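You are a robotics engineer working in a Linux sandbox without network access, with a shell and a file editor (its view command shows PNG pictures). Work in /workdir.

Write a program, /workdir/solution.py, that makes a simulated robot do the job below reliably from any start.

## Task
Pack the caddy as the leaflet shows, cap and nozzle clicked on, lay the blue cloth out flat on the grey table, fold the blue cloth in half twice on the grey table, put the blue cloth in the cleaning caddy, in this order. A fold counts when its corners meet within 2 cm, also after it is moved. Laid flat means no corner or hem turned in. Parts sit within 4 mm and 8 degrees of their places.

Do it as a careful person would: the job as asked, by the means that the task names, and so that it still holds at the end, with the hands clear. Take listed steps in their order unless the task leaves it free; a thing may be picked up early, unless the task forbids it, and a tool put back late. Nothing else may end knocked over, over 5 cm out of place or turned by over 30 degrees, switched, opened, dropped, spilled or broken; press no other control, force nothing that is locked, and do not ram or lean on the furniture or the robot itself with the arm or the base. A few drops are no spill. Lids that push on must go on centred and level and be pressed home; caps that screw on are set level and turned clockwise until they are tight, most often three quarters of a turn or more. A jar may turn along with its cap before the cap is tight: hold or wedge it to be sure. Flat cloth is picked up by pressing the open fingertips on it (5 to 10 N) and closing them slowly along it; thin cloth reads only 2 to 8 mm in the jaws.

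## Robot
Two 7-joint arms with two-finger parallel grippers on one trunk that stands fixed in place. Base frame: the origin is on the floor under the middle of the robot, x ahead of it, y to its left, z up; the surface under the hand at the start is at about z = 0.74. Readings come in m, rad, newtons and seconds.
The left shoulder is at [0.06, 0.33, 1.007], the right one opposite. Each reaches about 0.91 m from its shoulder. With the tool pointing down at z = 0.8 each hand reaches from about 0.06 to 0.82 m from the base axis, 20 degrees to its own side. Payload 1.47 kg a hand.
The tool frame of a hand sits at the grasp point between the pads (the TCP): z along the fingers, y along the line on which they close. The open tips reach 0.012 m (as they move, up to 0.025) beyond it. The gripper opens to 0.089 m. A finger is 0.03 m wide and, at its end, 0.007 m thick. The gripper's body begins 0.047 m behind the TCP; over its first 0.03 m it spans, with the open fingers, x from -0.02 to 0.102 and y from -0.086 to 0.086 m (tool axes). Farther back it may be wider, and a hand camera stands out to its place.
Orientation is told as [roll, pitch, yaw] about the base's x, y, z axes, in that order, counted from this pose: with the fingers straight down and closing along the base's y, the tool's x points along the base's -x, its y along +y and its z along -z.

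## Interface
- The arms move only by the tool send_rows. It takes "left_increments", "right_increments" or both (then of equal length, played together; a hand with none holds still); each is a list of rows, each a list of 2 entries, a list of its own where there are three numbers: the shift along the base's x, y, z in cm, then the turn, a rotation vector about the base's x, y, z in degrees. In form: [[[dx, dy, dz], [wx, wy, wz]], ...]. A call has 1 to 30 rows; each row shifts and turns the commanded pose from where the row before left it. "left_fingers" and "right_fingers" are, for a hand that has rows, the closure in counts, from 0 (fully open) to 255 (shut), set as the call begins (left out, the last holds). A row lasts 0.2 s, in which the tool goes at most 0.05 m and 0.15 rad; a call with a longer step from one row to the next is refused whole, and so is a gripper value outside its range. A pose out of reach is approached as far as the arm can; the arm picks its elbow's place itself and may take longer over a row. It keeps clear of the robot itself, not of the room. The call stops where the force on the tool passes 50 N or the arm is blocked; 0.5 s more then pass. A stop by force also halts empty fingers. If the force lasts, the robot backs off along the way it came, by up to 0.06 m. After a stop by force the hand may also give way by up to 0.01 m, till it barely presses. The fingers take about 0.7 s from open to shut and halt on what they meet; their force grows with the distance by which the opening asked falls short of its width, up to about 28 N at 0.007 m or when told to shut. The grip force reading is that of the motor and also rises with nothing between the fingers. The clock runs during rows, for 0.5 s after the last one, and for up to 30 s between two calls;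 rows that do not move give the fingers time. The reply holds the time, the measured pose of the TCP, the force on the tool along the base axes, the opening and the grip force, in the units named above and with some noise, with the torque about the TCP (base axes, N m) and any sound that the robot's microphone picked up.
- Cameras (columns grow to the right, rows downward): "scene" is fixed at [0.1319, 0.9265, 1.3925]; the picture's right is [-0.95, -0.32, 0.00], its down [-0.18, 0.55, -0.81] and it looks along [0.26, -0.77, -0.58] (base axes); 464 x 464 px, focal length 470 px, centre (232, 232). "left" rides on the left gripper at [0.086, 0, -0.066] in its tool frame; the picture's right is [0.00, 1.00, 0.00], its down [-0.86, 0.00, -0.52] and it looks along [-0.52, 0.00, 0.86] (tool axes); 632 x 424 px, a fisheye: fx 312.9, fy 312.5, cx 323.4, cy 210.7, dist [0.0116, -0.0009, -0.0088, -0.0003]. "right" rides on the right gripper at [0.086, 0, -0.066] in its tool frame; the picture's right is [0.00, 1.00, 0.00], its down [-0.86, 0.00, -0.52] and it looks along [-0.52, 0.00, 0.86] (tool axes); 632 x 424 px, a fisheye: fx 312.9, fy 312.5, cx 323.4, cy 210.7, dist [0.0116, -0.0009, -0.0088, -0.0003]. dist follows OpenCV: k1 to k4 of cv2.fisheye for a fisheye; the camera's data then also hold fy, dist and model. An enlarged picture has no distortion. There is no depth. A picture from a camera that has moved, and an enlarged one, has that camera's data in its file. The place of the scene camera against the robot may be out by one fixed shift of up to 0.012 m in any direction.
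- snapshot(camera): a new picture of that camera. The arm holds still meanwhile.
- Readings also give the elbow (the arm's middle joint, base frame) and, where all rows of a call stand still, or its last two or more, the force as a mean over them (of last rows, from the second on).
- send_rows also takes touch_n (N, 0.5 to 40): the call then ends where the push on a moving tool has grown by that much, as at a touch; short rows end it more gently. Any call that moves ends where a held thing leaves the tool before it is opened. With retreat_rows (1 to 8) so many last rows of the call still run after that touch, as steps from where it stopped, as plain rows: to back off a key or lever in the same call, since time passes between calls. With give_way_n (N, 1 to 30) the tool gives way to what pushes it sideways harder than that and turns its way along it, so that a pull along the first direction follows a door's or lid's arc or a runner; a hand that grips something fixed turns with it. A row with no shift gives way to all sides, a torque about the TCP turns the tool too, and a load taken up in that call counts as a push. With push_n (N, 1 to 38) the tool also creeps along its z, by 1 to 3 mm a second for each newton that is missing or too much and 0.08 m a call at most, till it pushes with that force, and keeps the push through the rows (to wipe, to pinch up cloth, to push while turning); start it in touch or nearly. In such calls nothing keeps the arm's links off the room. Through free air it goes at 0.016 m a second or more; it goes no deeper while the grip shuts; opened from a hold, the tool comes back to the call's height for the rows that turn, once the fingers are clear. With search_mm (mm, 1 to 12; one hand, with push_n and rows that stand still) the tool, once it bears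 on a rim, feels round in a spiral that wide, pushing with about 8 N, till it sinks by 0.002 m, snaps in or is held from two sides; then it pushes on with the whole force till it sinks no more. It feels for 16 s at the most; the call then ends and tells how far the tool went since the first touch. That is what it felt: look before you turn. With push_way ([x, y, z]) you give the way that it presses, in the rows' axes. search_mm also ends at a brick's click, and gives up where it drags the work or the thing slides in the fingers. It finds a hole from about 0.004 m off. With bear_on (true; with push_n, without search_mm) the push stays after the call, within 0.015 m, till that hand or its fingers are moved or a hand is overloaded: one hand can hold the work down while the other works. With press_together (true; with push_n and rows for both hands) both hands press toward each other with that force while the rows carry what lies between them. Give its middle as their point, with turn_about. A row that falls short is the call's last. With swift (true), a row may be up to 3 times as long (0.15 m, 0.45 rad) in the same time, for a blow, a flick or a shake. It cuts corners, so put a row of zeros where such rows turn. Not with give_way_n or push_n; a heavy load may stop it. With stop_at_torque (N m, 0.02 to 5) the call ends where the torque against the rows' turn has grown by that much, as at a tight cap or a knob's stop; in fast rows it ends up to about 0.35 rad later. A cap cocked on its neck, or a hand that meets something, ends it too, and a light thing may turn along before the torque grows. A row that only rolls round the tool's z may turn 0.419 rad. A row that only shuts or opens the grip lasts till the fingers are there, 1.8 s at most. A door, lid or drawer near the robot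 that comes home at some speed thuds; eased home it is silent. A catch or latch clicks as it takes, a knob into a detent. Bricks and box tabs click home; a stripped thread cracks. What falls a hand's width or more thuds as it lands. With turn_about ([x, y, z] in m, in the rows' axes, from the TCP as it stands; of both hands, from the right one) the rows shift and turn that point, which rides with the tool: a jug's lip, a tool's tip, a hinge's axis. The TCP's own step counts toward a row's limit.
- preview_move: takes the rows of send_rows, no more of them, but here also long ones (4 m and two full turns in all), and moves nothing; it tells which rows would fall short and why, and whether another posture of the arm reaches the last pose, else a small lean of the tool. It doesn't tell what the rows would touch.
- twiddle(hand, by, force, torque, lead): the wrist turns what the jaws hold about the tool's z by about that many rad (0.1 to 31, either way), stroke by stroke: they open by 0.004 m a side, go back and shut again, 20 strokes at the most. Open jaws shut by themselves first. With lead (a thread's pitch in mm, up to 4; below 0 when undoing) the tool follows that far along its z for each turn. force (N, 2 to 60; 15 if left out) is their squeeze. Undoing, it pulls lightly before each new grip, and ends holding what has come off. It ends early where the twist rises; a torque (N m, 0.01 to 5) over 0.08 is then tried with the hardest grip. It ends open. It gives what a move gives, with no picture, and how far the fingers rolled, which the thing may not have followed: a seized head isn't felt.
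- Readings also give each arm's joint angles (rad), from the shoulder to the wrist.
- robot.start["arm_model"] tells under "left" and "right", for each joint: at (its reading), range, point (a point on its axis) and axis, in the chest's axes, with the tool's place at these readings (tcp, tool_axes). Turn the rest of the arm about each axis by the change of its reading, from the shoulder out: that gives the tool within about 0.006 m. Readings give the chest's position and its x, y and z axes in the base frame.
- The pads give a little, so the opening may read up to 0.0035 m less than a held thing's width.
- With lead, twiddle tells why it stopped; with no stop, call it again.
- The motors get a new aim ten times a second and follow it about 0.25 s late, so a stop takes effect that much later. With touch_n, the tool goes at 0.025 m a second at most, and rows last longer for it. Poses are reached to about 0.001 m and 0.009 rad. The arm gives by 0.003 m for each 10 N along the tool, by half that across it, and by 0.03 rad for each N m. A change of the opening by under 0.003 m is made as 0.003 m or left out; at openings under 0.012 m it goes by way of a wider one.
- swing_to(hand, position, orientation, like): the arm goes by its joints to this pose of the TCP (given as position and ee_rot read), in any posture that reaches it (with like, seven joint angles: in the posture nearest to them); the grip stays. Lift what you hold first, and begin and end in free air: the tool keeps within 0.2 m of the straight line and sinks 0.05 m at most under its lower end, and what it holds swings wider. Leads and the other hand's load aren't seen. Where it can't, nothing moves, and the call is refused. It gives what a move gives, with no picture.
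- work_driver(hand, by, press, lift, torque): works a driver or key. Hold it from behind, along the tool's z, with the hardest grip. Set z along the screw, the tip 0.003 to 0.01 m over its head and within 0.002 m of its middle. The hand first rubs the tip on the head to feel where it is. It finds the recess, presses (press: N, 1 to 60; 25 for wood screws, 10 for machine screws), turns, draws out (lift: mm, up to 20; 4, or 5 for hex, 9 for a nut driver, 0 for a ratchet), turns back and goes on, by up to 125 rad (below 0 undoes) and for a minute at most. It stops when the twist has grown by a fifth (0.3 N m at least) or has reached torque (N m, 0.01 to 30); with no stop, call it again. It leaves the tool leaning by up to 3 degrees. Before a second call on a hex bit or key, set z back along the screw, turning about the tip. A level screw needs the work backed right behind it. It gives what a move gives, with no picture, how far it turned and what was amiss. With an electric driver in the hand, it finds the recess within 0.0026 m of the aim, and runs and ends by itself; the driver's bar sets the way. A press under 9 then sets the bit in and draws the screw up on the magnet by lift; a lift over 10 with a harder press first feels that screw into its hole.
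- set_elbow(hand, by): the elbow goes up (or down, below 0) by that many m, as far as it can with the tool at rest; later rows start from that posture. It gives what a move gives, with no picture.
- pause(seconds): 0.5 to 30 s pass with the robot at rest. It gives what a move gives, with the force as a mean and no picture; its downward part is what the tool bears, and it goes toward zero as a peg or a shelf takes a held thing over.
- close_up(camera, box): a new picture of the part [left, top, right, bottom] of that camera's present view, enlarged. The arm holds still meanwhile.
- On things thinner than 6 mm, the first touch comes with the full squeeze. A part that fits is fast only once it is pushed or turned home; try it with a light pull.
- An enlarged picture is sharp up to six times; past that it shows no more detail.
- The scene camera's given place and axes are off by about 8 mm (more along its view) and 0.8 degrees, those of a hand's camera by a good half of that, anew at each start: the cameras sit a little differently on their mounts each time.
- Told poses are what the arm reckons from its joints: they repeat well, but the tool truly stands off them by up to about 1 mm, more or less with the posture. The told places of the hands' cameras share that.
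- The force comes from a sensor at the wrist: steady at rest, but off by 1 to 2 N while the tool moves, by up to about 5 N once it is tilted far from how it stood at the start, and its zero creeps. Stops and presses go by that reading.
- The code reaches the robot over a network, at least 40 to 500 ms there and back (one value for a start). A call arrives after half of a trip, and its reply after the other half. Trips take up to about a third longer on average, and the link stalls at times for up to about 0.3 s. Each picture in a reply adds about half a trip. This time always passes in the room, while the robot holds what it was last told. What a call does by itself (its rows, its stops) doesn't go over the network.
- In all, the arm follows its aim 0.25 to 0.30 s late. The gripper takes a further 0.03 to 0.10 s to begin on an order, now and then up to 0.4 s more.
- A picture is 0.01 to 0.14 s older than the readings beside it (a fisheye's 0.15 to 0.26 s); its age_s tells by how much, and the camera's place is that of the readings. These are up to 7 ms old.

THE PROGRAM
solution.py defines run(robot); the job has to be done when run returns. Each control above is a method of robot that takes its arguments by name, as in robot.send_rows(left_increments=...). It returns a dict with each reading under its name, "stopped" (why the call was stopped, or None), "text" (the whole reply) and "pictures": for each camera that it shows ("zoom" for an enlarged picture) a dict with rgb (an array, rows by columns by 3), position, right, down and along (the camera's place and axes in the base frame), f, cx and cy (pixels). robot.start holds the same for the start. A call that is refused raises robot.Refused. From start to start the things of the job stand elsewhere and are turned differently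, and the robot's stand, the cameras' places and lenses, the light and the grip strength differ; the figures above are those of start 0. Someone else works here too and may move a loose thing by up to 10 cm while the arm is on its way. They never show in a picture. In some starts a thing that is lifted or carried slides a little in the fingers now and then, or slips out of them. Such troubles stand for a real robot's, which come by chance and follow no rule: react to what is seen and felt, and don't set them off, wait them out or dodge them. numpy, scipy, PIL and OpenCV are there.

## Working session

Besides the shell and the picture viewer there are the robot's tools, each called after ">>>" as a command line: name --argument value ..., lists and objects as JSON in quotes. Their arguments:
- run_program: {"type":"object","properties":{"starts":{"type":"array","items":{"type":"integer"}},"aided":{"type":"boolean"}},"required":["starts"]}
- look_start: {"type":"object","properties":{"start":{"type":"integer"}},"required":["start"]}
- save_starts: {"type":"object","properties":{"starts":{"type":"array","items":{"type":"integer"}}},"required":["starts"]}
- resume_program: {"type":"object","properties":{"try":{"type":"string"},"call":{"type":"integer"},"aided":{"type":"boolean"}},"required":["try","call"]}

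Start 0 reads:
time_s: 0.0
left_position: [0.3803, 0.094, 1.0581]
left_ee_rot: [0.002, 0.0, 0.002]
left_force: [0.0, 0.0, 0.0]
left_moment: [0.0, 0.0, 0.0]
left_finger_gap: 0.0887
left_grip_force: 0.1
left_joint angles: [0.876, -0.281, -0.208, 2.063, -0.059, 1.356, -2.452]
left_elbow: [0.048, 0.3619, 1.303]
right_position: [0.3962, -0.239, 1.046]
right_ee_rot: [-0.002, -0.002, 0.002]
right_force: [0.0, 0.0, 0.0]
right_moment: [0.0, 0.0, 0.0]
right_finger_gap: 0.0887
right_grip_force: 0.1
right_joint angles: [1.319, -0.698, -0.771, 2.217, -0.468, 1.478, -2.417]
right_elbow: [0.0561, -0.493, 1.256]
chest position: [0.0, -0.0, 1.0069]
chest axes: [[1.0, 0.0004, 0.0], [-0.0004, 1.0, 0.0], [0.0, 0.0, 1.0]]
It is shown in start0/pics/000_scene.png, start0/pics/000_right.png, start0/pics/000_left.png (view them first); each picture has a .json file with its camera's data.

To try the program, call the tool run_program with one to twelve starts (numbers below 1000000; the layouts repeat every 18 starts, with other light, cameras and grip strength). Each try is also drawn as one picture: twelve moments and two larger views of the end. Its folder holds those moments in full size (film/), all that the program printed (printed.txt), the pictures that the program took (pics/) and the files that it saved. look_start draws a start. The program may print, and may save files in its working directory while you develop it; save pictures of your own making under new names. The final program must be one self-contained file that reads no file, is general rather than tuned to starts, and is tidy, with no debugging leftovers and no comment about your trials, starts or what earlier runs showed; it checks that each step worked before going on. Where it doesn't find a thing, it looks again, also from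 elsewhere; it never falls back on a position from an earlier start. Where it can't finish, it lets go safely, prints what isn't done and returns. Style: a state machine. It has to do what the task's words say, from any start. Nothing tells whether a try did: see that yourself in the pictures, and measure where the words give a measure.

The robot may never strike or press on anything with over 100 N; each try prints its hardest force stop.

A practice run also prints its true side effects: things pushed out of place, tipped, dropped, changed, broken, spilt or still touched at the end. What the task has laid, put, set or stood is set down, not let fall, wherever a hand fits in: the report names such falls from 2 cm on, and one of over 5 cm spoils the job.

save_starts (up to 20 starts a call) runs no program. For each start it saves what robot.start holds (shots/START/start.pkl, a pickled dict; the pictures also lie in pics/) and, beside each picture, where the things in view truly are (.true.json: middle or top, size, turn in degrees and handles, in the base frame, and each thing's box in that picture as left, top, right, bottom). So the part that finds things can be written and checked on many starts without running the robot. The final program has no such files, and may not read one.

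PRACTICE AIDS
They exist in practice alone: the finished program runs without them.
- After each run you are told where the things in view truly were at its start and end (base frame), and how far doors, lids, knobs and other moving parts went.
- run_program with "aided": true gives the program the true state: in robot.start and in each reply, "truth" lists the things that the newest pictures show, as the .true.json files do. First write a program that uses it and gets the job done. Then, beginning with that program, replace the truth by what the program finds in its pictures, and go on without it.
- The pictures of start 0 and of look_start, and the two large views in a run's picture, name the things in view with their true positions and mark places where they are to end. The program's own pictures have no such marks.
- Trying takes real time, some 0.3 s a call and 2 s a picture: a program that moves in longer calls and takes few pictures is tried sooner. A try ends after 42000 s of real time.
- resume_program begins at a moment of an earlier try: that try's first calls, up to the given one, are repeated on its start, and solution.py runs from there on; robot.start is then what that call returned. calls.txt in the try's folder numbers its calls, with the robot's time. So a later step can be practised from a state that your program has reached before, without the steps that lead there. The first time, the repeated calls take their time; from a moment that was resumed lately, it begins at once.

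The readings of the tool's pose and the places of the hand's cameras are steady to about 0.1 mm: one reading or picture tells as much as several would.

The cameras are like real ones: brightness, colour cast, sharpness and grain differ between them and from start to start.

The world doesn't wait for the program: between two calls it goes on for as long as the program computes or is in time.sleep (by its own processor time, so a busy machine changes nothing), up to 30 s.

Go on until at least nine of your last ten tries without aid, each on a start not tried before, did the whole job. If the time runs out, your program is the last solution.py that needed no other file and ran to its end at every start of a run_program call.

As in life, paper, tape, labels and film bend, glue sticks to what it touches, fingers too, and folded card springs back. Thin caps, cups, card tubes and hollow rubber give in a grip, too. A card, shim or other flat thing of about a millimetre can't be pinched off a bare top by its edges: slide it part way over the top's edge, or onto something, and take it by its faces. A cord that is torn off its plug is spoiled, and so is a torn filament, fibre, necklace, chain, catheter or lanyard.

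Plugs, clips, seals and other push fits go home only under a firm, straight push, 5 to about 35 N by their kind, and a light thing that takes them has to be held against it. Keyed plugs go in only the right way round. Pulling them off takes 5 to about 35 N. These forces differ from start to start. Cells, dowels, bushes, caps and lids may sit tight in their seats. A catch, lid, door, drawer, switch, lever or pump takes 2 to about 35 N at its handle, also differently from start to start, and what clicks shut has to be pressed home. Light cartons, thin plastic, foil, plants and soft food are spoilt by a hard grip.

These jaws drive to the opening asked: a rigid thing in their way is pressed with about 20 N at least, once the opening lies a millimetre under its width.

```bash
cd /workdir; ls -laR . | head -50; cat start0/pics/*.json; nproc; free -g; python3 -c "import cv2, scipy, numpy; print(cv2.__version__, scipy.__version__, numpy.__version__)"; pip list 2>/dev/null
```

```text
.:
total 16
drwxr-xr-x  4 agent agent 4096 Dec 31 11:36 .
drwxr-xr-x 22 root  root  4096 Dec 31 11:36 ..
drwxr-xr-x  2 agent agent 4096 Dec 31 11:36 pics
drwxr-xr-x  3 agent agent 4096 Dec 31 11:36 start0

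./pics:
total 8
drwxr-xr-x 2 agent agent 4096 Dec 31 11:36 .
drwxr-xr-x 4 agent agent 4096 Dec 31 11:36 ..

./start0:
total 12
drwxr-xr-x 3 agent agent 4096 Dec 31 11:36 .
drwxr-xr-x 4 agent agent 4096 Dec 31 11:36 ..
drwxr-xr-x 2 agent agent 4096 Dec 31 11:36 pics

./start0/pics:
total 1008
drwxr-xr-x 2 agent agent   4096 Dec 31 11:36 .
drwxr-xr-x 3 agent agent   4096 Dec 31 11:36 ..
-rw-r--r-- 1 agent agent    274 Jan  1  1970 000_left.json
-rw-r--r-- 1 agent agent 326630 Jan  1  1970 000_left.png
-rw-r--r-- 1 agent agent    274 Jan  1  1970 000_right.json
-rw-r--r-- 1 agent agent 338628 Jan  1  1970 000_right.png
-rw-r--r-- 1 agent agent    199 Jan  1  1970 000_scene.json
-rw-r--r-- 1 agent agent 342416 Jan  1  1970 000_scene.png
{"position": [0.2939, 0.0939, 1.1246], "right": [-0.0004, 1.0, 0.0008], "down": [0.8564, -0.0001, 0.5164], "along": [0.5164, 0.0009, -0.8564], "f": 312.9, "cx": 323.4, "cy": 210.7, "fy": 312.5, "dist": [0.0116, -0.0009, -0.0088, -0.0003], "model": "fisheye", "age_s": 0.213}{"position": [0.3097, -0.2394, 1.1107], "right": [-0.0004, 1.0, -0.0013], "down": [0.8559, 0.001, 0.5172], "along": [0.5172, -0.001, -0.8559], "f": 312.9, "cx": 323.4, "cy": 210.7, "fy": 312.5, "dist": [0.0116, -0.0009, -0.0088, -0.0003], "model": "fisheye", "age_s": 0.177}{"position": [0.1319, 0.9265, 1.3925], "right": [-0.9483, -0.3173, 0.0], "down": [-0.1839, 0.5497, -0.8149], "along": [0.2585, -0.7728, -0.5797], "f": 470.3, "cx": 232.0, "cy": 232.0, "age_s": 0.109}2
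               total        used        free      shared  buff/cache   available
Mem:               3           0           3           0           0           3
Swap:              0           0           0
4.12.0 1.16.1 2.3.5
```

View /workdir/start0/pics/000_scene.png

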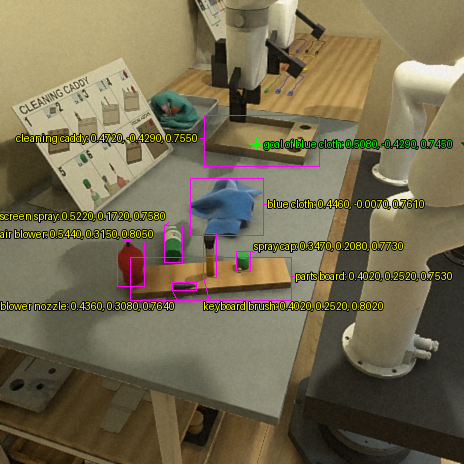

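View /workdir/start0/pics/000_right.png

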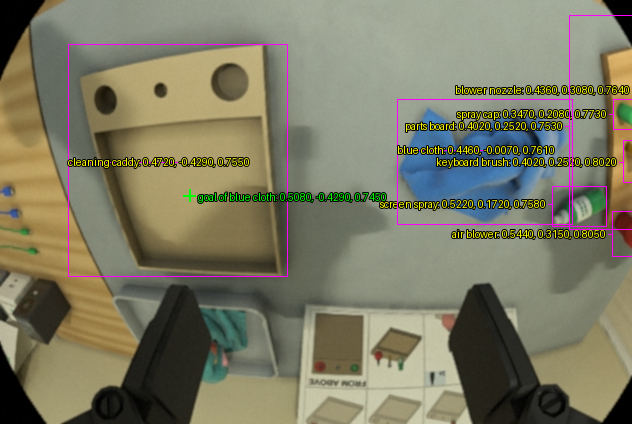

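View /workdir/start0/pics/000_left.png

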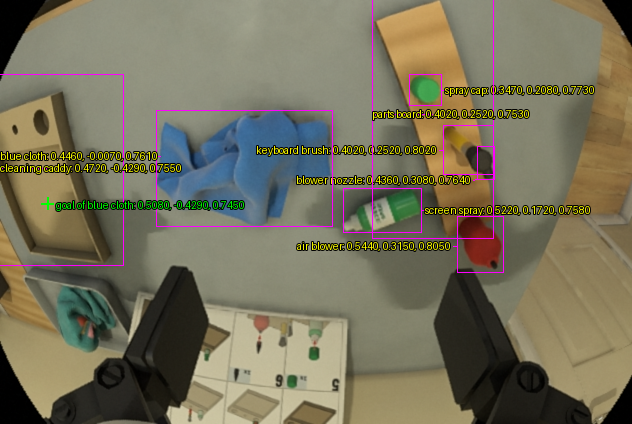

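>>> save_starts --starts '[0,1,2,3,4,5,6,7,8,9,10,11,12,13,14,15,16,17]'

```text
shots/0: start.pkl, pics/000_scene.true.json, pics/000_right.true.json, pics/000_left.true.json
shots/1: start.pkl, pics/000_scene.true.json, pics/000_right.true.json, pics/000_left.true.json
shots/2: start.pkl, pics/000_scene.true.json, pics/000_right.true.json, pics/000_left.true.json
shots/3: start.pkl, pics/000_scene.true.json, pics/000_right.true.json, pics/000_left.true.json
shots/4: start.pkl, pics/000_scene.true.json, pics/000_right.true.json, pics/000_left.true.json
shots/5: start.pkl, pics/000_scene.true.json, pics/000_right.true.json, pics/000_left.true.json
shots/6: start.pkl, pics/000_scene.true.json, pics/000_right.true.json, pics/000_left.true.json
shots/7: start.pkl, pics/000_scene.true.json, pics/000_right.true.json, pics/000_left.true.json
shots/8: start.pkl, pics/000_scene.true.json, pics/000_right.true.json, pics/000_left.true.json
shots/9: start.pkl, pics/000_scene.true.json, pics/000_right.true.json, pics/000_left.true.json
shots/10: start.pkl, pics/000_scene.true.json, pics/000_right.true.json, pics/000_left.true.json
shots/11: start.pkl, pics/000_scene.true.json, pics/000_right.true.json, pics/000_left.true.json
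shots/12: start.pkl, pics/000_scene.true.json, pics/000_right.true.json, pics/000_left.true.json
shots/13: start.pkl, pics/000_scene.true.json, pics/000_right.true.json, pics/000_left.true.json
shots/14: start.pkl, pics/000_scene.true.json, pics/000_right.true.json, pics/000_left.true.json
shots/15: start.pkl, pics/000_scene.true.json, pics/000_right.true.json, pics/000_left.true.json
shots/16: start.pkl, pics/000_scene.true.json, pics/000_right.true.json, pics/000_left.true.json
shots/17: start.pkl, pics/000_scene.true.json, pics/000_right.true.json, pics/000_left.true.json
```

>>> look_start --start 1

```text
time_s: 0.0
left_position: [0.4394, 0.1453, 1.0479]
left_ee_rot: [0.0, 0.0, 0.0]
left_force: [0.0, 0.0, 0.0]
left_moment: [0.0, 0.0, 0.0]
left_finger_gap: 0.0888
left_grip_force: 0.0
left_joint angles: [0.705, -0.199, -0.229, 2.014, -0.045, 1.321, -2.648]
left_elbow: [0.0621, 0.3442, 1.3041]
right_position: [0.4309, -0.2389, 1.0213]
right_ee_rot: [0.0, 0.0, 0.0]
right_force: [0.0, 0.0, 0.0]
right_moment: [0.0, 0.0, 0.0]
right_finger_gap: 0.0888
right_grip_force: 0.0
right_joint angles: [1.59, -0.782, -1.0, 2.168, -0.637, 1.487, -2.325]
right_elbow: [0.1079, -0.5151, 1.2349]
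chest position: [0.0, 0.0001, 1.007]
chest axes: [[1.0, 0.0004, 0.0], [-0.0004, 1.0, 0.0], [0.0, 0.0, 1.0]]
pictures: runs/002_start1/pics/000_scene.png, runs/002_start1/pics/000_right.png, runs/002_start1/pics/000_left.png
```

```bash
cd /workdir; ls shots/0 shots/0/pics; cat shots/0/pics/000_scene.true.json; echo; python3 -c "
import pickle
d=pickle.load(open('shots/0/start.pkl','rb'))
for k,v in d.items():
    if k=='pictures':
        for c,p in v.items(): print(c,{a:(b.shape if hasattr(b,'shape') else b) for a,b in p.items()})
    else: print(k,':',v)
"
```

```text
shots/0:
pics
start.pkl

shots/0/pics:
000_left.json
000_left.png
000_left.true.json
000_right.json
000_right.png
000_right.true.json
000_scene.json
000_scene.png
000_scene.true.json
{"time_s": 0.0, "things": [{"name": "cleaning caddy", "centre": [0.472, -0.429, 0.755], "size": [0.246, 0.31, 0.03], "yaw": 90.0, "tilt": 0, "foot_top_z": [0.74, 0.77], "box": [204, 115, 319, 166]}, {"name": "screen spray", "centre": [0.522, 0.172, 0.758], "size": [0.037, 0.037, 0.107], "yaw": -156.0, "tilt": 90, "foot_top_z": [0.732, 0.784], "box": [164, 225, 182, 262]}, {"name": "keyboard brush", "centre": [0.402, 0.252, 0.802], "size": [0.024, 0.024, 0.114], "yaw": -66.0, "tilt": 0, "foot_top_z": [0.745, 0.859], "box": [203, 233, 216, 277]}, {"name": "air blower", "centre": [0.544, 0.315, 0.805], "size": [0.051, 0.051, 0.095], "yaw": 124.0, "tilt": 0, "foot_top_z": [0.758, 0.853], "box": [117, 241, 144, 286]}, {"name": "spray cap", "centre": [0.347, 0.208, 0.773], "size": [0.028, 0.028, 0.03], "yaw": 173.0, "tilt": 0, "foot_top_z": [0.758, 0.788], "box": [236, 251, 250, 271]}, {"name": "blower nozzle", "centre": [0.436, 0.308, 0.764], "size": [0.015, 0.015, 0.046], "yaw": -93.0, "tilt": 100, "foot_top_z": [0.751, 0.777],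 "box": [172, 282, 196, 290]}, {"name": "blue cloth", "centre": [0.446, -0.007, 0.761], "corners": [[0.39, -0.12, 0.741], [0.472, -0.149, 0.741], [0.54, 0.032, 0.744], [0.396, 0.093, 0.75]], "top_z": 0.814, "own_corners": [[0.474, 0.104, 0.741], [0.386, -0.002, 0.741], [0.39, -0.12, 0.741], [0.54, 0.032, 0.744]], "lies_open": 0.24, "box": [190, 178, 263, 235]}, {"name": "grey table", "top": [0.595, -0.085, 0.74], "size": [1.19, 0.79], "yaw": 90.0}, {"name": "cleaning caddy", "top": [0.508, -0.429, 0.745], "size": [0.236, 0.228], "yaw": 90.0}, {"name": "parts board", "centre": [0.402, 0.252, 0.753], "size": [0.08, 0.32, 0.027], "yaw": -66.0, "tilt": 0, "foot_top_z": [0.74, 0.767], "box": [130, 257, 291, 300]}]}
stopped : None
text : time_s: 0.0
left_position: [0.3803, 0.094, 1.0581]
left_ee_rot: [0.002, 0.0, 0.002]
left_force: [0.0, 0.0, 0.0]
left_moment: [0.0, 0.0, 0.0]
left_finger_gap: 0.0887
left_grip_force: 0.1
left_joint angles: [0.876, -0.281, -0.208, 2.063, -0.059, 1.356, -2.452]
left_elbow: [0.048, 0.3619, 1.303]
right_position: [0.3962, -0.239, 1.046]
right_ee_rot: [-0.002, -0.002, 0.002]
right_force: [0.0, 0.0, 0.0]
right_moment: [0.0, 0.0, 0.0]
right_finger_gap: 0.0887
right_grip_force: 0.1
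right_joint angles: [1.319, -0.698, -0.771, 2.217, -0.468, 1.478, -2.417]
right_elbow: [0.0561, -0.493, 1.256]
chest position: [0.0, -0.0, 1.0069]
chest axes: [[1.0, 0.0004, 0.0], [-0.0004, 1.0, 0.0], [0.0, 0.0, 1.0]]
time_s : 0.0
left_position : [0.3803, 0.094, 1.0581]
left_ee_rot : [0.002, 0.0, 0.002]
left_force : [0.0, 0.0, 0.0]
left_moment : [0.0, 0.0, 0.0]
left_finger_gap : 0.0887
left_grip_force : 0.1
left_joint angles : [0.876, -0.281, -0.208, 2.063, -0.059, 1.356, -2.452]
left_elbow : [0.048, 0.3619, 1.303]
right_position : [0.3962, -0.239, 1.046]
right_ee_rot : [-0.002, -0.002, 0.002]
right_force : [0.0, 0.0, 0.0]
right_moment : [0.0, 0.0, 0.0]
right_finger_gap : 0.0887
right_grip_force : 0.1
right_joint angles : [1.319, -0.698, -0.771, 2.217, -0.468, 1.478, -2.417]
right_elbow : [0.0561, -0.493, 1.256]
chest position : [0.0, -0.0, 1.0069]
chest axes : [[1.0, 0.0004, 0.0], [-0.0004, 1.0, 0.0], [0.0, 0.0, 1.0]]
scene {'position': (3,), 'right': (3,), 'down': (3,), 'along': (3,), 'f': 470.3, 'cx': 232.0, 'cy': 232.0, 'age_s': 0.109, 'rgb': (464, 464, 3)}
right {'position': (3,), 'right': (3,), 'down': (3,), 'along': (3,), 'f': 312.9, 'cx': 323.4, 'cy': 210.7, 'fy': 312.5, 'dist': (4,), 'model': 'fisheye', 'age_s': 0.177, 'rgb': (424, 632, 3)}
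left {'position': (3,), 'right': (3,), 'down': (3,), 'along': (3,), 'f': 312.9, 'cx': 323.4, 'cy': 210.7, 'fy': 312.5, 'dist': (4,), 'model': 'fisheye', 'age_s': 0.213, 'rgb': (424, 632, 3)}
arm_model : {'left': {'at': [0.87546, -0.28135, -0.20735, 2.06263, -0.05899, 1.35577, -2.45166], 'range': [[-3.05433, 3.05433], [-2.02458, 2.05949], [-3.05433, 3.05433], [-0.05236, 3.15905], [-3.05433, 3.05433], [-1.65806, 3.10669], [-3.05433, 3.05433]], 'point': [[0.06, 0.33, 0.0], [0.06, 0.33, 0.0], [0.0079, 0.3925, 0.2815], [0.0478, 0.3615, 0.2957], [0.3218, 0.1418, 0.2979], [0.3218, 0.1418, 0.2979], [0.3804, 0.0936, 0.2009]], 'axis': [[0.0, 0.0, -1.0], [0.7678, 0.6406, 0.0], [0.1779, -0.2132, -0.9607], [0.6248, 0.7787, -0.0571], [-0.7542, 0.6208, 0.2142], [0.6356, 0.772, 0.0005], [0.0003, -0.0009, 1.0]], 'slides': [False, False, False, False, False, False, False], 'tcp': [0.3804, 0.0938, 0.0511], 'tool_axes': [[-1.0, -0.0011, 0.0003], [-0.0011, 1.0, 0.0009], [-0.0003, 0.0009, -1.0]]}, 'right': {'at': [1.31895, -0.69743, -0.77178, 2.21587, -0.46827, 1.47777, -2.41763], 'range': [[-3.05433, 3.05433], [-2.02458, 2.05949], [-3.05433, 3.05433], [-0.05236, 3.15905], [-3.05433, 3.05433], [-1.65806, 3.10669], [-3.05433, 3.05433]], 'point': [[0.06, -0.33, 0.0], [0.06, -0.33, 0.0], [0.0131, -0.5122, 0.2246], [0.0558, -0.4934, 0.2487], [0.339, -0.2892, 0.2858], [0.339, -0.2892, 0.2858], [0.396, -0.2389, 0.1887]], 'axis': [[0.0, 0.0, 1.0], [-0.9684, 0.2492, 0.0], [-0.1601, -0.622, 0.7665], [-0.5608, 0.6963, 0.4479], [0.7453, 0.6601, -0.0931], [-0.6631, 0.7485, -0.0017], [0.001, -0.0014, -1.0]], 'slides': [False, False, False, False, False, False, False], 'tcp': [0.3961, -0.2391, 0.039], 'tool_axes': [[-1.0, -0.001, -0.001], [-0.001, 1.0, -0.0014], [0.001, -0.0014, -1.0]]}}
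```

```bash
cd /workdir; mkdir -p v; cat > mont.py <<'E'
import sys,cv2,numpy as np
def mont(files,out,cols=3,scale=1.0,labels=None):
    ims=[cv2.imread(f) if isinstance(f,str) else f for f in files]
    if scale!=1: ims=[cv2.resize(i,None,fx=scale,fy=scale,interpolation=cv2.INTER_AREA if scale<1 else cv2.INTER_CUBIC) for i in ims]
    h=max(i.shape[0] for i in ims); w=max(i.shape[1] for i in ims)
    rows=(len(ims)+cols-1)//cols
    M=np.zeros((rows*h,cols*w,3),np.uint8)
    for k,i in enumerate(ims):
        i=i.copy()
        l=labels[k] if labels else (files[k][-28:] if isinstance(files[k],str) else str(k))
        cv2.putText(i,l,(3,12),cv2.FONT_HERSHEY_SIMPLEX,0.4,(0,0,0),3);cv2.putText(i,l,(3,12),cv2.FONT_HERSHEY_SIMPLEX,0.4,(255,255,255),1)
        M[k//cols*h:k//cols*h+i.shape[0],k%cols*w:k%cols*w+i.shape[1]]=i
    cv2.imwrite(out,M)
if __name__=='__main__':
    mont(sys.argv[4:],sys.argv[1],int(sys.argv[2]),float(sys.argv[3]))
E
python3 mont.py v/a.png 3 1 shots/{0,1,2,3,4,5,6,7,8}/pics/000_scene.png; python3 mont.py v/b.png 3 1 shots/{9,10,11,12,13,14,15,16,17}/pics/000_scene.png
```

```text
(no output)
```

View /workdir/v/a.png

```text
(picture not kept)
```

View /workdir/v/b.png

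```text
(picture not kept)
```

```bash
cd /workdir; cat > tab.py <<'E'
import json,glob,sys
T={}
for s in range(18):
    d={}
    for c in ('scene','left','right'):
        for t in json.load(open(f'shots/{s}/pics/000_{c}.true.json'))['things']:
            k=t['name']+('_top' if 'top' in t else '')
            d[k]=t
    T[s]=d
for n in ['cleaning caddy','parts board','screen spray','air blower','spray cap','blower nozzle','keyboard brush']:
    print(n)
    for s in T:
        t=T[s].get(n)
        if t: print('  ',s,t['centre'],t['size'],t['yaw'],t['tilt'],t['foot_top_z'])
for s in T:
    t=T[s]['blue cloth']; print(s,t['centre'],t['top_z'],t['lies_open'],T[s]['grey table_top']['top'],T[s]['grey table_top']['yaw'], set(T[s])-set(T[0]))
E
python3 tab.py; python3 mont.py v/a.png 3 0.8 shots/{0,1,2,3,4,5,6,7,8,9,10,11}/pics/000_left.png
```

```text
cleaning caddy
   0 [0.472, -0.429, 0.755] [0.246, 0.31, 0.03] 90.0 0 [0.74, 0.77]
   1 [0.453, -0.323, 0.755] [0.246, 0.31, 0.03] -135.0 0 [0.74, 0.77]
   2 [0.472, -0.366, 0.755] [0.246, 0.31, 0.03] 159.0 0 [0.74, 0.77]
   3 [0.467, -0.447, 0.755] [0.246, 0.31, 0.03] 127.0 0 [0.74, 0.77]
   4 [0.435, -0.289, 0.755] [0.246, 0.31, 0.03] 151.0 0 [0.74, 0.77]
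   5 [0.417, -0.348, 0.755] [0.246, 0.31, 0.03] 25.0 0 [0.74, 0.77]
   6 [0.459, -0.435, 0.755] [0.246, 0.31, 0.03] -161.0 0 [0.74, 0.77]
   7 [0.426, -0.499, 0.755] [0.246, 0.31, 0.03] 35.0 0 [0.74, 0.77]
   8 [0.445, -0.357, 0.755] [0.246, 0.31, 0.03] -143.0 0 [0.74, 0.77]
   9 [0.485, -0.422, 0.755] [0.246, 0.31, 0.03] 75.0 0 [0.74, 0.77]
   10 [0.448, -0.497, 0.755] [0.246, 0.31, 0.03] 4.0 0 [0.74, 0.77]
   11 [0.45, -0.466, 0.755] [0.246, 0.31, 0.03] -26.0 0 [0.74, 0.77]
   12 [0.446, -0.427, 0.755] [0.246, 0.31, 0.03] 46.0 0 [0.74, 0.77]
   13 [0.453, -0.346, 0.755] [0.246, 0.31, 0.03] 119.0 0 [0.74, 0.77]
   14 [0.457, -0.304, 0.755] [0.246, 0.31, 0.03] 121.0 0 [0.74, 0.77]
   15 [0.44, -0.427, 0.755] [0.246, 0.31, 0.03] -82.0 0 [0.74, 0.77]
   16 [0.446, -0.447, 0.755] [0.246, 0.31, 0.03] 39.0 0 [0.74, 0.77]
   17 [0.434, -0.47, 0.755] [0.246, 0.31, 0.03] 94.0 0 [0.74, 0.77]
parts board
   0 [0.402, 0.252, 0.753] [0.08, 0.32, 0.027] -66.0 0 [0.74, 0.767]
   1 [0.486, 0.341, 0.753] [0.08, 0.32, 0.027] -87.0 0 [0.74, 0.767]
   2 [0.394, 0.294, 0.753] [0.08, 0.32, 0.027] -82.0 0 [0.74, 0.767]
   3 [0.42, 0.249, 0.753] [0.08, 0.32, 0.027] -102.0 0 [0.74, 0.767]
   4 [0.396, 0.401, 0.753] [0.08, 0.32, 0.027] -94.0 0 [0.74, 0.767]
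   5 [0.393, 0.349, 0.753] [0.08, 0.32, 0.027] -86.0 0 [0.74, 0.767]
   6 [0.483, 0.288, 0.753] [0.08, 0.32, 0.027] -76.0 0 [0.74, 0.767]
   7 [0.53, 0.314, 0.753] [0.08, 0.32, 0.027] -101.0 0 [0.74, 0.767]
   8 [0.392, 0.246, 0.753] [0.08, 0.32, 0.027] -106.0 0 [0.74, 0.767]
   9 [0.457, 0.334, 0.753] [0.08, 0.32, 0.027] -73.0 0 [0.74, 0.767]
   10 [0.518, 0.302, 0.753] [0.08, 0.32, 0.027] -108.0 0 [0.74, 0.767]
   11 [0.425, 0.297, 0.753] [0.08, 0.32, 0.027] -81.0 0 [0.74, 0.767]
   12 [0.512, 0.303, 0.753] [0.08, 0.32, 0.027] -100.0 0 [0.74, 0.767]
   13 [0.382, 0.275, 0.753] [0.08, 0.32, 0.027] -84.0 0 [0.74, 0.767]
   14 [0.421, 0.372, 0.753] [0.08, 0.32, 0.027] -98.0 0 [0.74, 0.767]
   15 [0.488, 0.251, 0.753] [0.08, 0.32, 0.027] -96.0 0 [0.74, 0.767]
   16 [0.387, 0.304, 0.753] [0.08, 0.32, 0.027] -95.0 0 [0.74, 0.767]
   17 [0.375, 0.266, 0.753] [0.08, 0.32, 0.027] -92.0 0 [0.74, 0.767]
screen spray
   0 [0.522, 0.172, 0.758] [0.037, 0.037, 0.107] -156.0 90 [0.732, 0.784]
   1 [0.612, 0.462, 0.759] [0.037, 0.037, 0.107] 4.0 90 [0.732, 0.785]
   2 [0.449, 0.275, 0.811] [0.037, 0.037, 0.107] -51.0 0 [0.758, 0.865]
   3 [0.473, 0.212, 0.811] [0.037, 0.037, 0.107] 85.0 0 [0.758, 0.865]
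   4 [0.458, 0.396, 0.811] [0.037, 0.037, 0.107] -94.0 0 [0.758, 0.865]
   5 [0.561, 0.254, 0.758] [0.037, 0.037, 0.107] -175.0 90 [0.732, 0.784]
   6 [0.577, 0.344, 0.811] [0.037, 0.037, 0.107] 51.0 0 [0.758, 0.865]
   7 [0.435, 0.359, 0.811] [0.037, 0.037, 0.107] 170.0 0 [0.758, 0.865]
   8 [0.314, 0.271, 0.811] [0.037, 0.037, 0.107] -145.0 0 [0.758, 0.865]
   9 [0.331, 0.294, 0.811] [0.037, 0.037, 0.107] 116.0 0 [0.758, 0.865]
   10 [0.3, 0.389, 0.758] [0.037, 0.037, 0.107] -108.0 90 [0.737, 0.779]
   11 [0.576, 0.209, 0.758] [0.037, 0.037, 0.107] 9.0 90 [0.732, 0.784]
   12 [0.567, 0.428, 0.759] [0.037, 0.037, 0.107] 169.0 90 [0.737, 0.78]
   13 [0.36, 0.147, 0.759] [0.037, 0.037, 0.107] 4.0 90 [0.737, 0.78]
   14 [0.438, 0.257, 0.758] [0.037, 0.037, 0.107] 174.0 90 [0.737, 0.779]
   15 [0.369, 0.281, 0.811] [0.037, 0.037, 0.107] -76.0 0 [0.758, 0.865]
   16 [0.449, 0.298, 0.811] [0.037, 0.037, 0.107] -95.0 0 [0.758, 0.865]
   17 [0.387, 0.134, 0.758] [0.037, 0.037, 0.107] -3.0 90 [0.732, 0.784]
air blower
   0 [0.544, 0.315, 0.805] [0.051, 0.051, 0.095] 124.0 0 [0.758, 0.853]
   1 [0.639, 0.314, 0.805] [0.051, 0.051, 0.095] 128.0 0 [0.758, 0.853]
   2 [0.515, 0.429, 0.766] [0.051, 0.051, 0.095] -172.0 83 [0.731, 0.801]
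   3 [0.56, 0.236, 0.805] [0.051, 0.051, 0.095] -67.0 0 [0.758, 0.853]
   4 [0.52, 0.287, 0.766] [0.051, 0.051, 0.095] 3.0 83 [0.724, 0.808]
   5 [0.533, 0.464, 0.766] [0.051, 0.051, 0.095] -2.0 83 [0.724, 0.807]
   6 [0.633, 0.223, 0.766] [0.051, 0.051, 0.095] -168.0 83 [0.731, 0.8]
   7 [0.678, 0.253, 0.805] [0.051, 0.051, 0.095] 65.0 0 [0.758, 0.853]
   8 [0.61, 0.161, 0.766] [0.051, 0.051, 0.095] 86.0 83 [0.726, 0.805]
   9 [0.541, 0.243, 0.766] [0.051, 0.051, 0.095] 60.0 83 [0.731, 0.8]
   10 [0.626, 0.145, 0.766] [0.051, 0.051, 0.095] 155.0 83 [0.724, 0.807]
   11 [0.523, 0.431, 0.766] [0.051, 0.051, 0.095] 2.0 83 [0.724, 0.808]
   12 [0.731, 0.195, 0.766] [0.051, 0.051, 0.095] 20.0 83 [0.731, 0.8]
   13 [0.533, 0.298, 0.805] [0.051, 0.051, 0.095] -96.0 0 [0.758, 0.853]
   14 [0.562, 0.317, 0.805] [0.051, 0.051, 0.095] -147.0 0 [0.758, 0.853]
   15 [0.643, 0.229, 0.805] [0.051, 0.051, 0.095] 50.0 0 [0.758, 0.853]
   16 [0.244, 0.428, 0.766] [0.051, 0.051, 0.095] -8.0 83 [0.726, 0.805]
   17 [0.486, 0.373, 0.766] [0.051, 0.051, 0.095] 166.0 83 [0.726, 0.805]
spray cap
   0 [0.347, 0.208, 0.773] [0.028, 0.028, 0.03] 173.0 0 [0.758, 0.788]
   1 [0.362, 0.298, 0.773] [0.028, 0.028, 0.03] -163.0 0 [0.758, 0.788]
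   2 [0.215, 0.195, 0.755] [0.028, 0.028, 0.03] 109.0 180 [0.74, 0.77]
   3 [0.302, 0.248, 0.773] [0.028, 0.028, 0.03] 34.0 0 [0.758, 0.788]
   4 [0.224, 0.464, 0.754] [0.028, 0.028, 0.03] -156.0 90 [0.734, 0.773]
   5 [0.336, 0.379, 0.773] [0.028, 0.028, 0.03] 66.0 0 [0.758, 0.788]
   6 [0.352, 0.328, 0.754] [0.028, 0.028, 0.03] -169.0 90 [0.737, 0.77]
   7 [0.376, 0.33, 0.773] [0.028, 0.028, 0.03] -13.0 0 [0.758, 0.788]
   8 [0.421, 0.339, 0.755] [0.028, 0.028, 0.03] -103.0 180 [0.74, 0.77]
   9 [0.413, 0.25, 0.754] [0.028, 0.028, 0.03] -163.0 90 [0.737, 0.77]
   10 [0.469, 0.416, 0.755] [0.028, 0.028, 0.03] 111.0 180 [0.74, 0.77]
   11 [0.256, 0.221, 0.754] [0.028, 0.028, 0.03] -57.0 90 [0.737, 0.77]
   12 [0.648, 0.318, 0.773] [0.028, 0.028, 0.03] -69.0 0 [0.758, 0.788]
   13 [0.454, 0.306, 0.773] [0.028, 0.028, 0.03] -95.0 0 [0.758, 0.788]
   14 [0.478, 0.438, 0.754] [0.028, 0.028, 0.03] 126.0 90 [0.734, 0.773]
   15 [0.438, 0.325, 0.754] [0.028, 0.028, 0.03] 174.0 90 [0.735, 0.773]
   16 [0.255, 0.278, 0.773] [0.028, 0.028, 0.03] 152.0 0 [0.758, 0.788]
   17 [0.472, 0.245, 0.773] [0.028, 0.028, 0.03] 160.0 0 [0.758, 0.788]
blower nozzle
   0 [0.436, 0.308, 0.764] [0.015, 0.015, 0.046] -93.0 100 [0.751, 0.777]
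   1 [0.346, 0.393, 0.746] [0.015, 0.015, 0.046] 98.0 100 [0.733, 0.759]
   2 [0.335, 0.322, 0.764] [0.015, 0.015, 0.046] 75.0 100 [0.753, 0.776]
   3 [0.343, 0.19, 0.746] [0.015, 0.015, 0.046] -178.0 100 [0.732, 0.76]
   4 [0.409, 0.352, 0.746] [0.015, 0.015, 0.046] -78.0 100 [0.732, 0.76]
   5 [0.205, 0.307, 0.746] [0.015, 0.015, 0.046] -29.0 100 [0.732, 0.76]
   6 [0.532, 0.311, 0.764] [0.015, 0.015, 0.046] 124.0 100 [0.751, 0.777]
   7 [0.601, 0.265, 0.764] [0.015, 0.015, 0.046] 72.0 100 [0.751, 0.777]
   8 [0.265, 0.3, 0.764] [0.015, 0.015, 0.046] 166.0 100 [0.751, 0.777]
   9 [0.553, 0.427, 0.754] [0.015, 0.015, 0.046] 178.0 72 [0.737, 0.771]
   10 [0.536, 0.235, 0.746] [0.015, 0.015, 0.046] 39.0 100 [0.733, 0.759]
   11 [0.334, 0.277, 0.764] [0.015, 0.015, 0.046] 93.0 100 [0.751, 0.777]
   12 [0.424, 0.266, 0.746] [0.015, 0.015, 0.046] -140.0 100 [0.733, 0.759]
   13 [0.348, 0.271, 0.764] [0.015, 0.015, 0.046] 99.0 100 [0.751, 0.777]
   14 [0.553, 0.422, 0.746] [0.015, 0.015, 0.046] 152.0 100 [0.732, 0.76]
   15 [0.42, 0.223, 0.764] [0.015, 0.015, 0.046] -133.0 100 [0.753, 0.776]
   16 [0.344, 0.345, 0.764] [0.015, 0.015, 0.046] 89.0 100 [0.751, 0.777]
   17 [0.396, 0.301, 0.764] [0.015, 0.015, 0.046] -120.0 100 [0.751, 0.777]
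keyboard brush
   0 [0.402, 0.252, 0.802] [0.024, 0.024, 0.114] -66.0 0 [0.745, 0.859]
   1 [0.486, 0.341, 0.802] [0.024, 0.024, 0.114] -87.0 0 [0.745, 0.859]
   2 [0.394, 0.294, 0.802] [0.024, 0.024, 0.114] -82.0 0 [0.745, 0.859]
   3 [0.42, 0.249, 0.802] [0.024, 0.024, 0.114] -102.0 0 [0.745, 0.859]
   4 [0.396, 0.401, 0.802] [0.024, 0.024, 0.114] -94.0 0 [0.745, 0.859]
   5 [0.393, 0.349, 0.802] [0.024, 0.024, 0.114] -86.0 0 [0.745, 0.859]
   6 [0.483, 0.288, 0.802] [0.024, 0.024, 0.114] -76.0 0 [0.745, 0.859]
   7 [0.53, 0.314, 0.802] [0.024, 0.024, 0.114] -101.0 0 [0.745, 0.859]
   8 [0.392, 0.246, 0.802] [0.024, 0.024, 0.114] -106.0 0 [0.745, 0.859]
   9 [0.457, 0.334, 0.802] [0.024, 0.024, 0.114] -73.0 0 [0.745, 0.859]
   10 [0.518, 0.302, 0.802] [0.024, 0.024, 0.114] -108.0 0 [0.745, 0.859]
   11 [0.425, 0.297, 0.802] [0.024, 0.024, 0.114] -81.0 0 [0.745, 0.859]
   12 [0.512, 0.303, 0.802] [0.024, 0.024, 0.114] -100.0 0 [0.745, 0.859]
   13 [0.382, 0.275, 0.802] [0.024, 0.024, 0.114] -84.0 0 [0.745, 0.859]
   14 [0.421, 0.372, 0.802] [0.024, 0.024, 0.114] -98.0 0 [0.745, 0.859]
   15 [0.488, 0.251, 0.802] [0.024, 0.024, 0.114] -96.0 0 [0.745, 0.859]
   16 [0.387, 0.304, 0.802] [0.024, 0.024, 0.114] -95.0 0 [0.745, 0.859]
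   17 [0.375, 0.266, 0.802] [0.024, 0.024, 0.114] -92.0 0 [0.745, 0.859]
0 [0.446, -0.007, 0.761] 0.814 0.24 [0.595, -0.085, 0.74] 90.0 set()
1 [0.441, 0.025, 0.761] 0.817 0.24 [0.595, 0.015, 0.74] 90.0 set()
2 [0.444, -0.023, 0.762] 0.812 0.24 [0.595, -0.085, 0.74] 90.0 set()
3 [0.359, -0.024, 0.76] 0.807 0.25 [0.595, -0.085, 0.74] 90.0 set()
4 [0.41, 0.029, 0.763] 0.814 0.26 [0.595, 0.015, 0.74] 90.0 set()
5 [0.45, 0.09, 0.759] 0.805 0.26 [0.595, 0.015, 0.74] 90.0 set()
6 [0.413, -0.066, 0.761] 0.81 0.25 [0.595, -0.085, 0.74] 90.0 set()
7 [0.484, -0.026, 0.759] 0.809 0.27 [0.595, -0.085, 0.74] 90.0 {'teal t-shirt', 'returns basket'}
8 [0.444, -0.012, 0.759] 0.812 0.28 [0.595, -0.085, 0.74] 90.0 {'caddy leaflet'}
9 [0.418, 0.067, 0.762] 0.813 0.25 [0.595, -0.035, 0.74] 90.0 set()
10 [0.441, 0.042, 0.761] 0.818 0.24 [0.595, -0.085, 0.74] 90.0 set()
11 [0.369, -0.01, 0.761] 0.811 0.25 [0.595, -0.085, 0.74] 90.0 set()
12 [0.493, -0.031, 0.763] 0.819 0.26 [0.595, -0.085, 0.74] 90.0 set()
13 [0.392, -0.056, 0.763] 0.818 0.23 [0.595, -0.085, 0.74] 90.0 {'caddy leaflet'}
14 [0.391, 0.142, 0.757] 0.804 0.29 [0.595, 0.015, 0.74] 90.0 set()
15 [0.462, 0.008, 0.76] 0.812 0.27 [0.595, -0.085, 0.74] 90.0 set()
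16 [0.454, -0.088, 0.761] 0.81 0.27 [0.595, -0.085, 0.74] 90.0 {'teal t-shirt'}
17 [0.444, -0.077, 0.762] 0.817 0.27 [0.595, -0.085, 0.74] 90.0 {'teal t-shirt', 'returns basket'}
```

View /workdir/v/a.png

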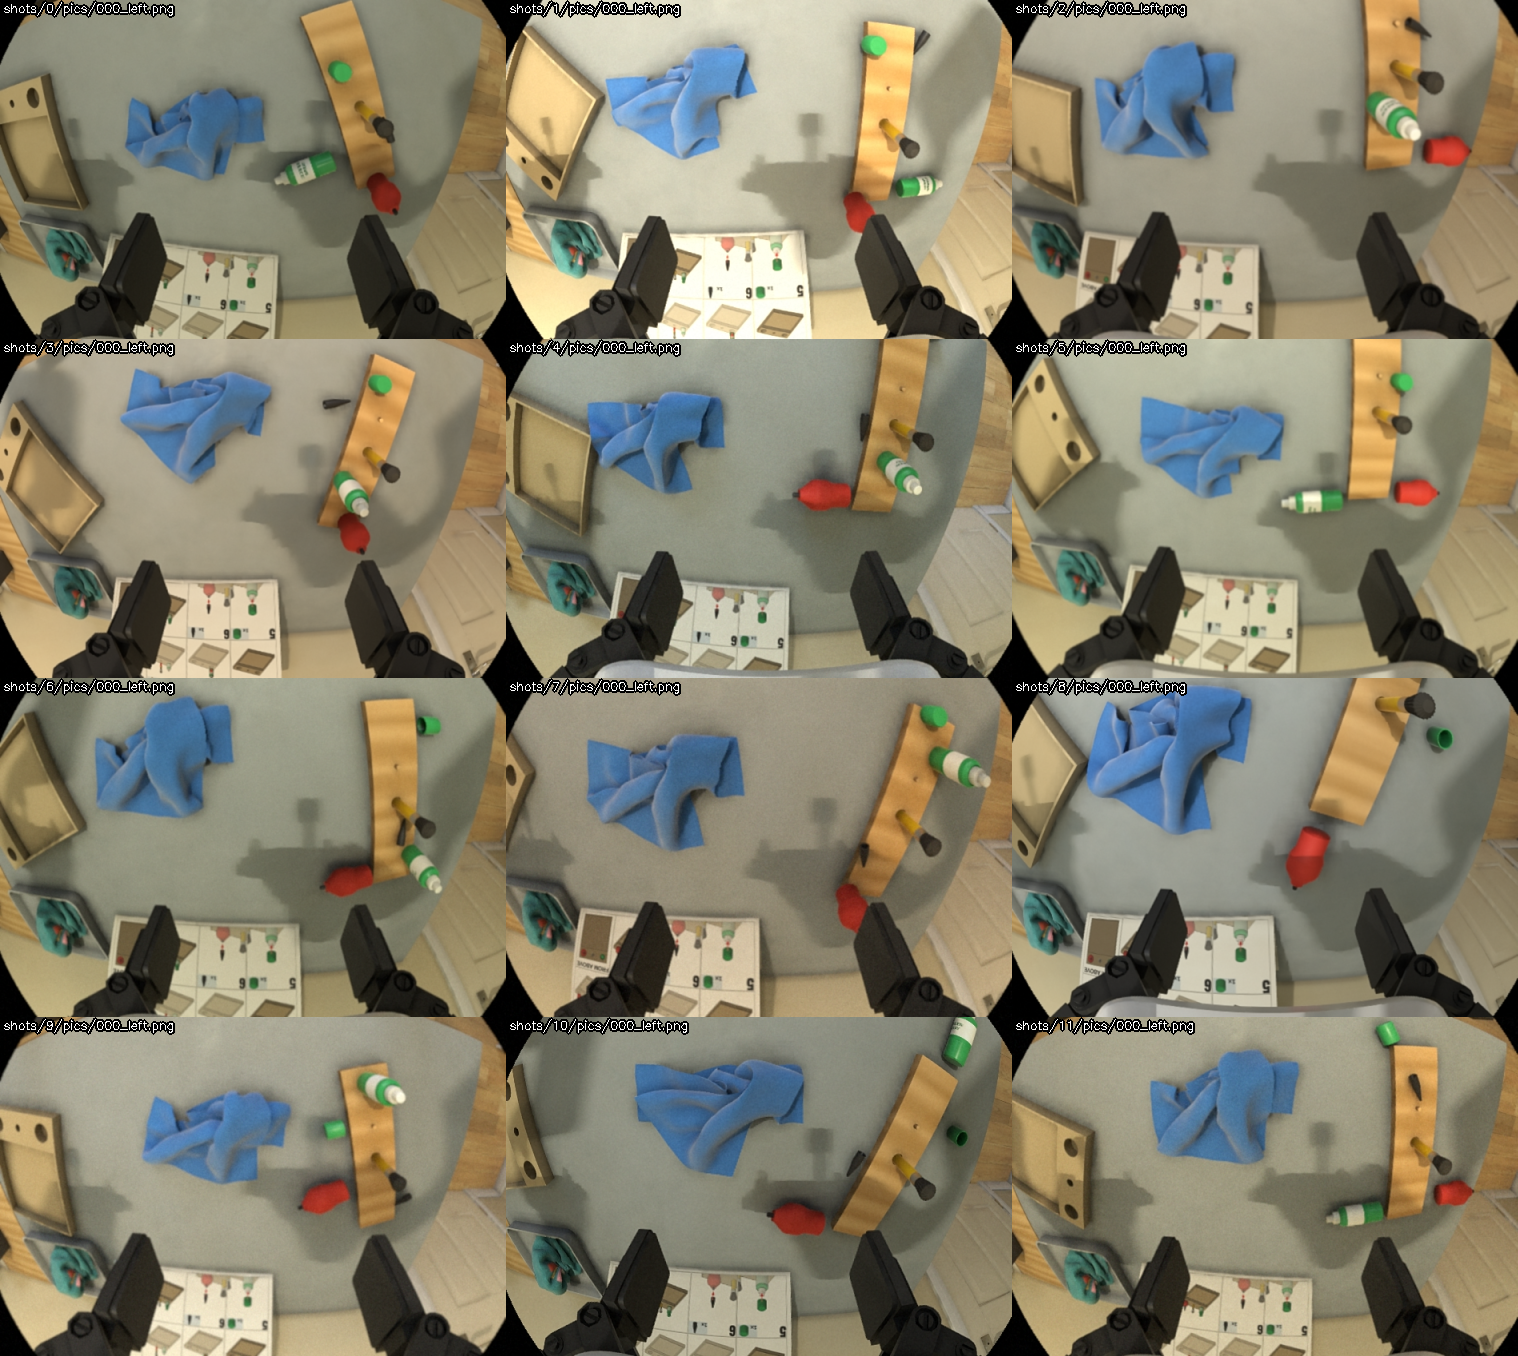

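```bash
cd /workdir; cat > solution.py <<'E'
import numpy as np
def run(robot):
    print(dir(robot))
    r=robot.close_up(camera='scene',box=[10,50,180,220])
    print(r['text']); print({k:(v.shape if hasattr(v,'shape') else v) for k,v in r['pictures']['zoom'].items()})
    # tilt left hand so that camera looks at leaflet
    r=robot.send_rows(left_increments=[[[1.0,-0.5,0],[0,-4,0]]]*10)
    print(r['text']); print(r['pictures'].keys())
    r=robot.snapshot(camera='left')
    print(r['text'])
    r=robot.close_up(camera='left',box=[170,20,470,320])
    print(r['text']); print({k:(v.shape if hasattr(v,'shape') else v) for k,v in r['pictures']['zoom'].items()})
    r=robot.close_up(camera='left',box=[170,100,320,250])
    r=robot.close_up(camera='left',box=[290,100,440,250])
    r=robot.close_up(camera='left',box=[170,200,320,350])
    r=robot.close_up(camera='left',box=[290,200,440,350])
E
```

```text
(no output)
```

>>> run_program --starts '[0]' --aided true

```text
start 0: the program ran to its end; ended at 4 s after 8 calls; force stops 0; side effects: none; picture: runs/003_start0/film.png
truly, at the start (base frame, m): cleaning caddy middle [0.472, -0.429, 0.755], turned 90.0 degrees; screen spray middle [0.522, 0.172, 0.758], turned -156.0 degrees; keyboard brush middle [0.402, 0.252, 0.802], turned -66.0 degrees; air blower middle [0.544, 0.315, 0.805], turned 124.0 degrees; spray cap middle [0.347, 0.208, 0.773], turned 173.0 degrees; blower nozzle middle [0.436, 0.308, 0.764], turned -93.0 degrees; blue cloth middle [0.446, -0.007, 0.761], its own corners [[0.474, 0.104, 0.741], [0.386, -0.002, 0.741], [0.39, -0.12, 0.741], [0.54, 0.032, 0.744]], 24% lying open; grey table top [0.595, -0.085, 0.74], turned 90.0 degrees; cleaning caddy top [0.508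, -0.429, 0.745], turned 90.0 degrees; parts board middle [0.402, 0.252, 0.753], turned -66.0 degrees
truly, at the end (base frame, m): cleaning caddy middle [0.472, -0.429, 0.755], turned 90.0 degrees; screen spray middle [0.522, 0.172, 0.758], turned -156.0 degrees; keyboard brush middle [0.402, 0.252, 0.802], turned -66.0 degrees; air blower middle [0.544, 0.315, 0.805], turned 124.0 degrees; spray cap middle [0.347, 0.208, 0.773], turned 173.0 degrees; blower nozzle middle [0.436, 0.308, 0.764], turned -93.0 degrees; blue cloth middle [0.446, -0.007, 0.761], its own corners [[0.474, 0.104, 0.741], [0.386, -0.002, 0.741], [0.39, -0.12, 0.741], [0.54, 0.032, 0.744]], 24% lying open; grey table top [0.595, -0.085, 0.74], turned 90.0 degrees; cleaning caddy top [0.508, -0.429, 0.745], turned 90.0 degrees; parts board middle [0.402, 0.252, 0.753], turned -66.0 degrees; caddy leaflet middle [0.837, -0.078, 0.873], turned -96.0 degrees
['Refused', '__class__', '__copy__', '__deepcopy__', '__delattr__', '__dict__', '__dir__', '__doc__', '__eq__', '__firstlineno__', '__format__', '__ge__', '__getattr__', '__getattribute__', '__getstate__', '__gt__', '__hash__', '__init__', '__init_subclass__', '__le__', '__lt__', '__module__', '__ne__', '__new__', '__reduce__', '__reduce_ex__', '__repr__', '__setattr__', '__sizeof__', '__static_attributes__', '__str__', '__subclasshook__', '__weakref__', '_answer', '_n', 'start']
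2.73 times; it has an f, cx and cy of its own
{'position': (3,), 'right': (3,), 'down': (3,), 'along': (3,), 'f': 1283.7, 'cx': 605.9, 'cy': 496.8, 'age_s': 0.065, 'rgb': (464, 464, 3)}
time_s: 2.8
left_position: [0.4807, 0.0438, 1.0581]
left_ee_rot: [0.0, -0.696, 0.002]
left_force: [0.4, -0.2, -0.1]
left_moment: [0.02, 0.04, 0.03]
left_finger_gap: 0.0887
left_grip_force: 0.0
left_joint angles: [0.75, -0.244, -0.017, 2.251, -0.723, 0.716, -1.951]
left_elbow: [0.0461, 0.3439, 1.3041]
right_position: [0.3961, -0.239, 1.0461]
right_ee_rot: [-0.002, -0.002, 0.002]
right_force: [-0.1, 0.0, 0.0]
right_moment: [0.0, 0.0, 0.0]
right_finger_gap: 0.0887
right_grip_force: 0.0
right_joint angles: [1.319, -0.696, -0.771, 2.215, -0.468, 1.478, -2.417]
right_elbow: [0.0561, -0.493, 1.256]
left joints allow a turn about the tool's z of: [1.047, -6.109]
chest position: [0.0, -0.0, 1.0069]
chest axes: [[1.0, 0.0, 0.0], [0.0, 1.0, 0.0], [0.0, 0.0, 1.0]]
dict_keys([])
taken
1.68 times; it has an f, cx and cy of its own
{'position': (3,), 'right': (3,), 'down': (3,), 'along': (3,), 'f': 525.1, 'cx': 324.5, 'cy': 413.7, 'age_s': 0.23, 'rgb': (632, 632, 3)}
```

>>> save_starts --starts '[18,19,20,36,37,38]'

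```text
shots/18: start.pkl, pics/000_scene.true.json, pics/000_right.true.json, pics/000_left.true.json
shots/19: start.pkl, pics/000_scene.true.json, pics/000_right.true.json, pics/000_left.true.json
shots/20: start.pkl, pics/000_scene.true.json, pics/000_right.true.json, pics/000_left.true.json
shots/36: start.pkl, pics/000_scene.true.json, pics/000_right.true.json, pics/000_left.true.json
shots/37: start.pkl, pics/000_scene.true.json, pics/000_right.true.json, pics/000_left.true.json
shots/38: start.pkl, pics/000_scene.true.json, pics/000_right.true.json, pics/000_left.true.json
```

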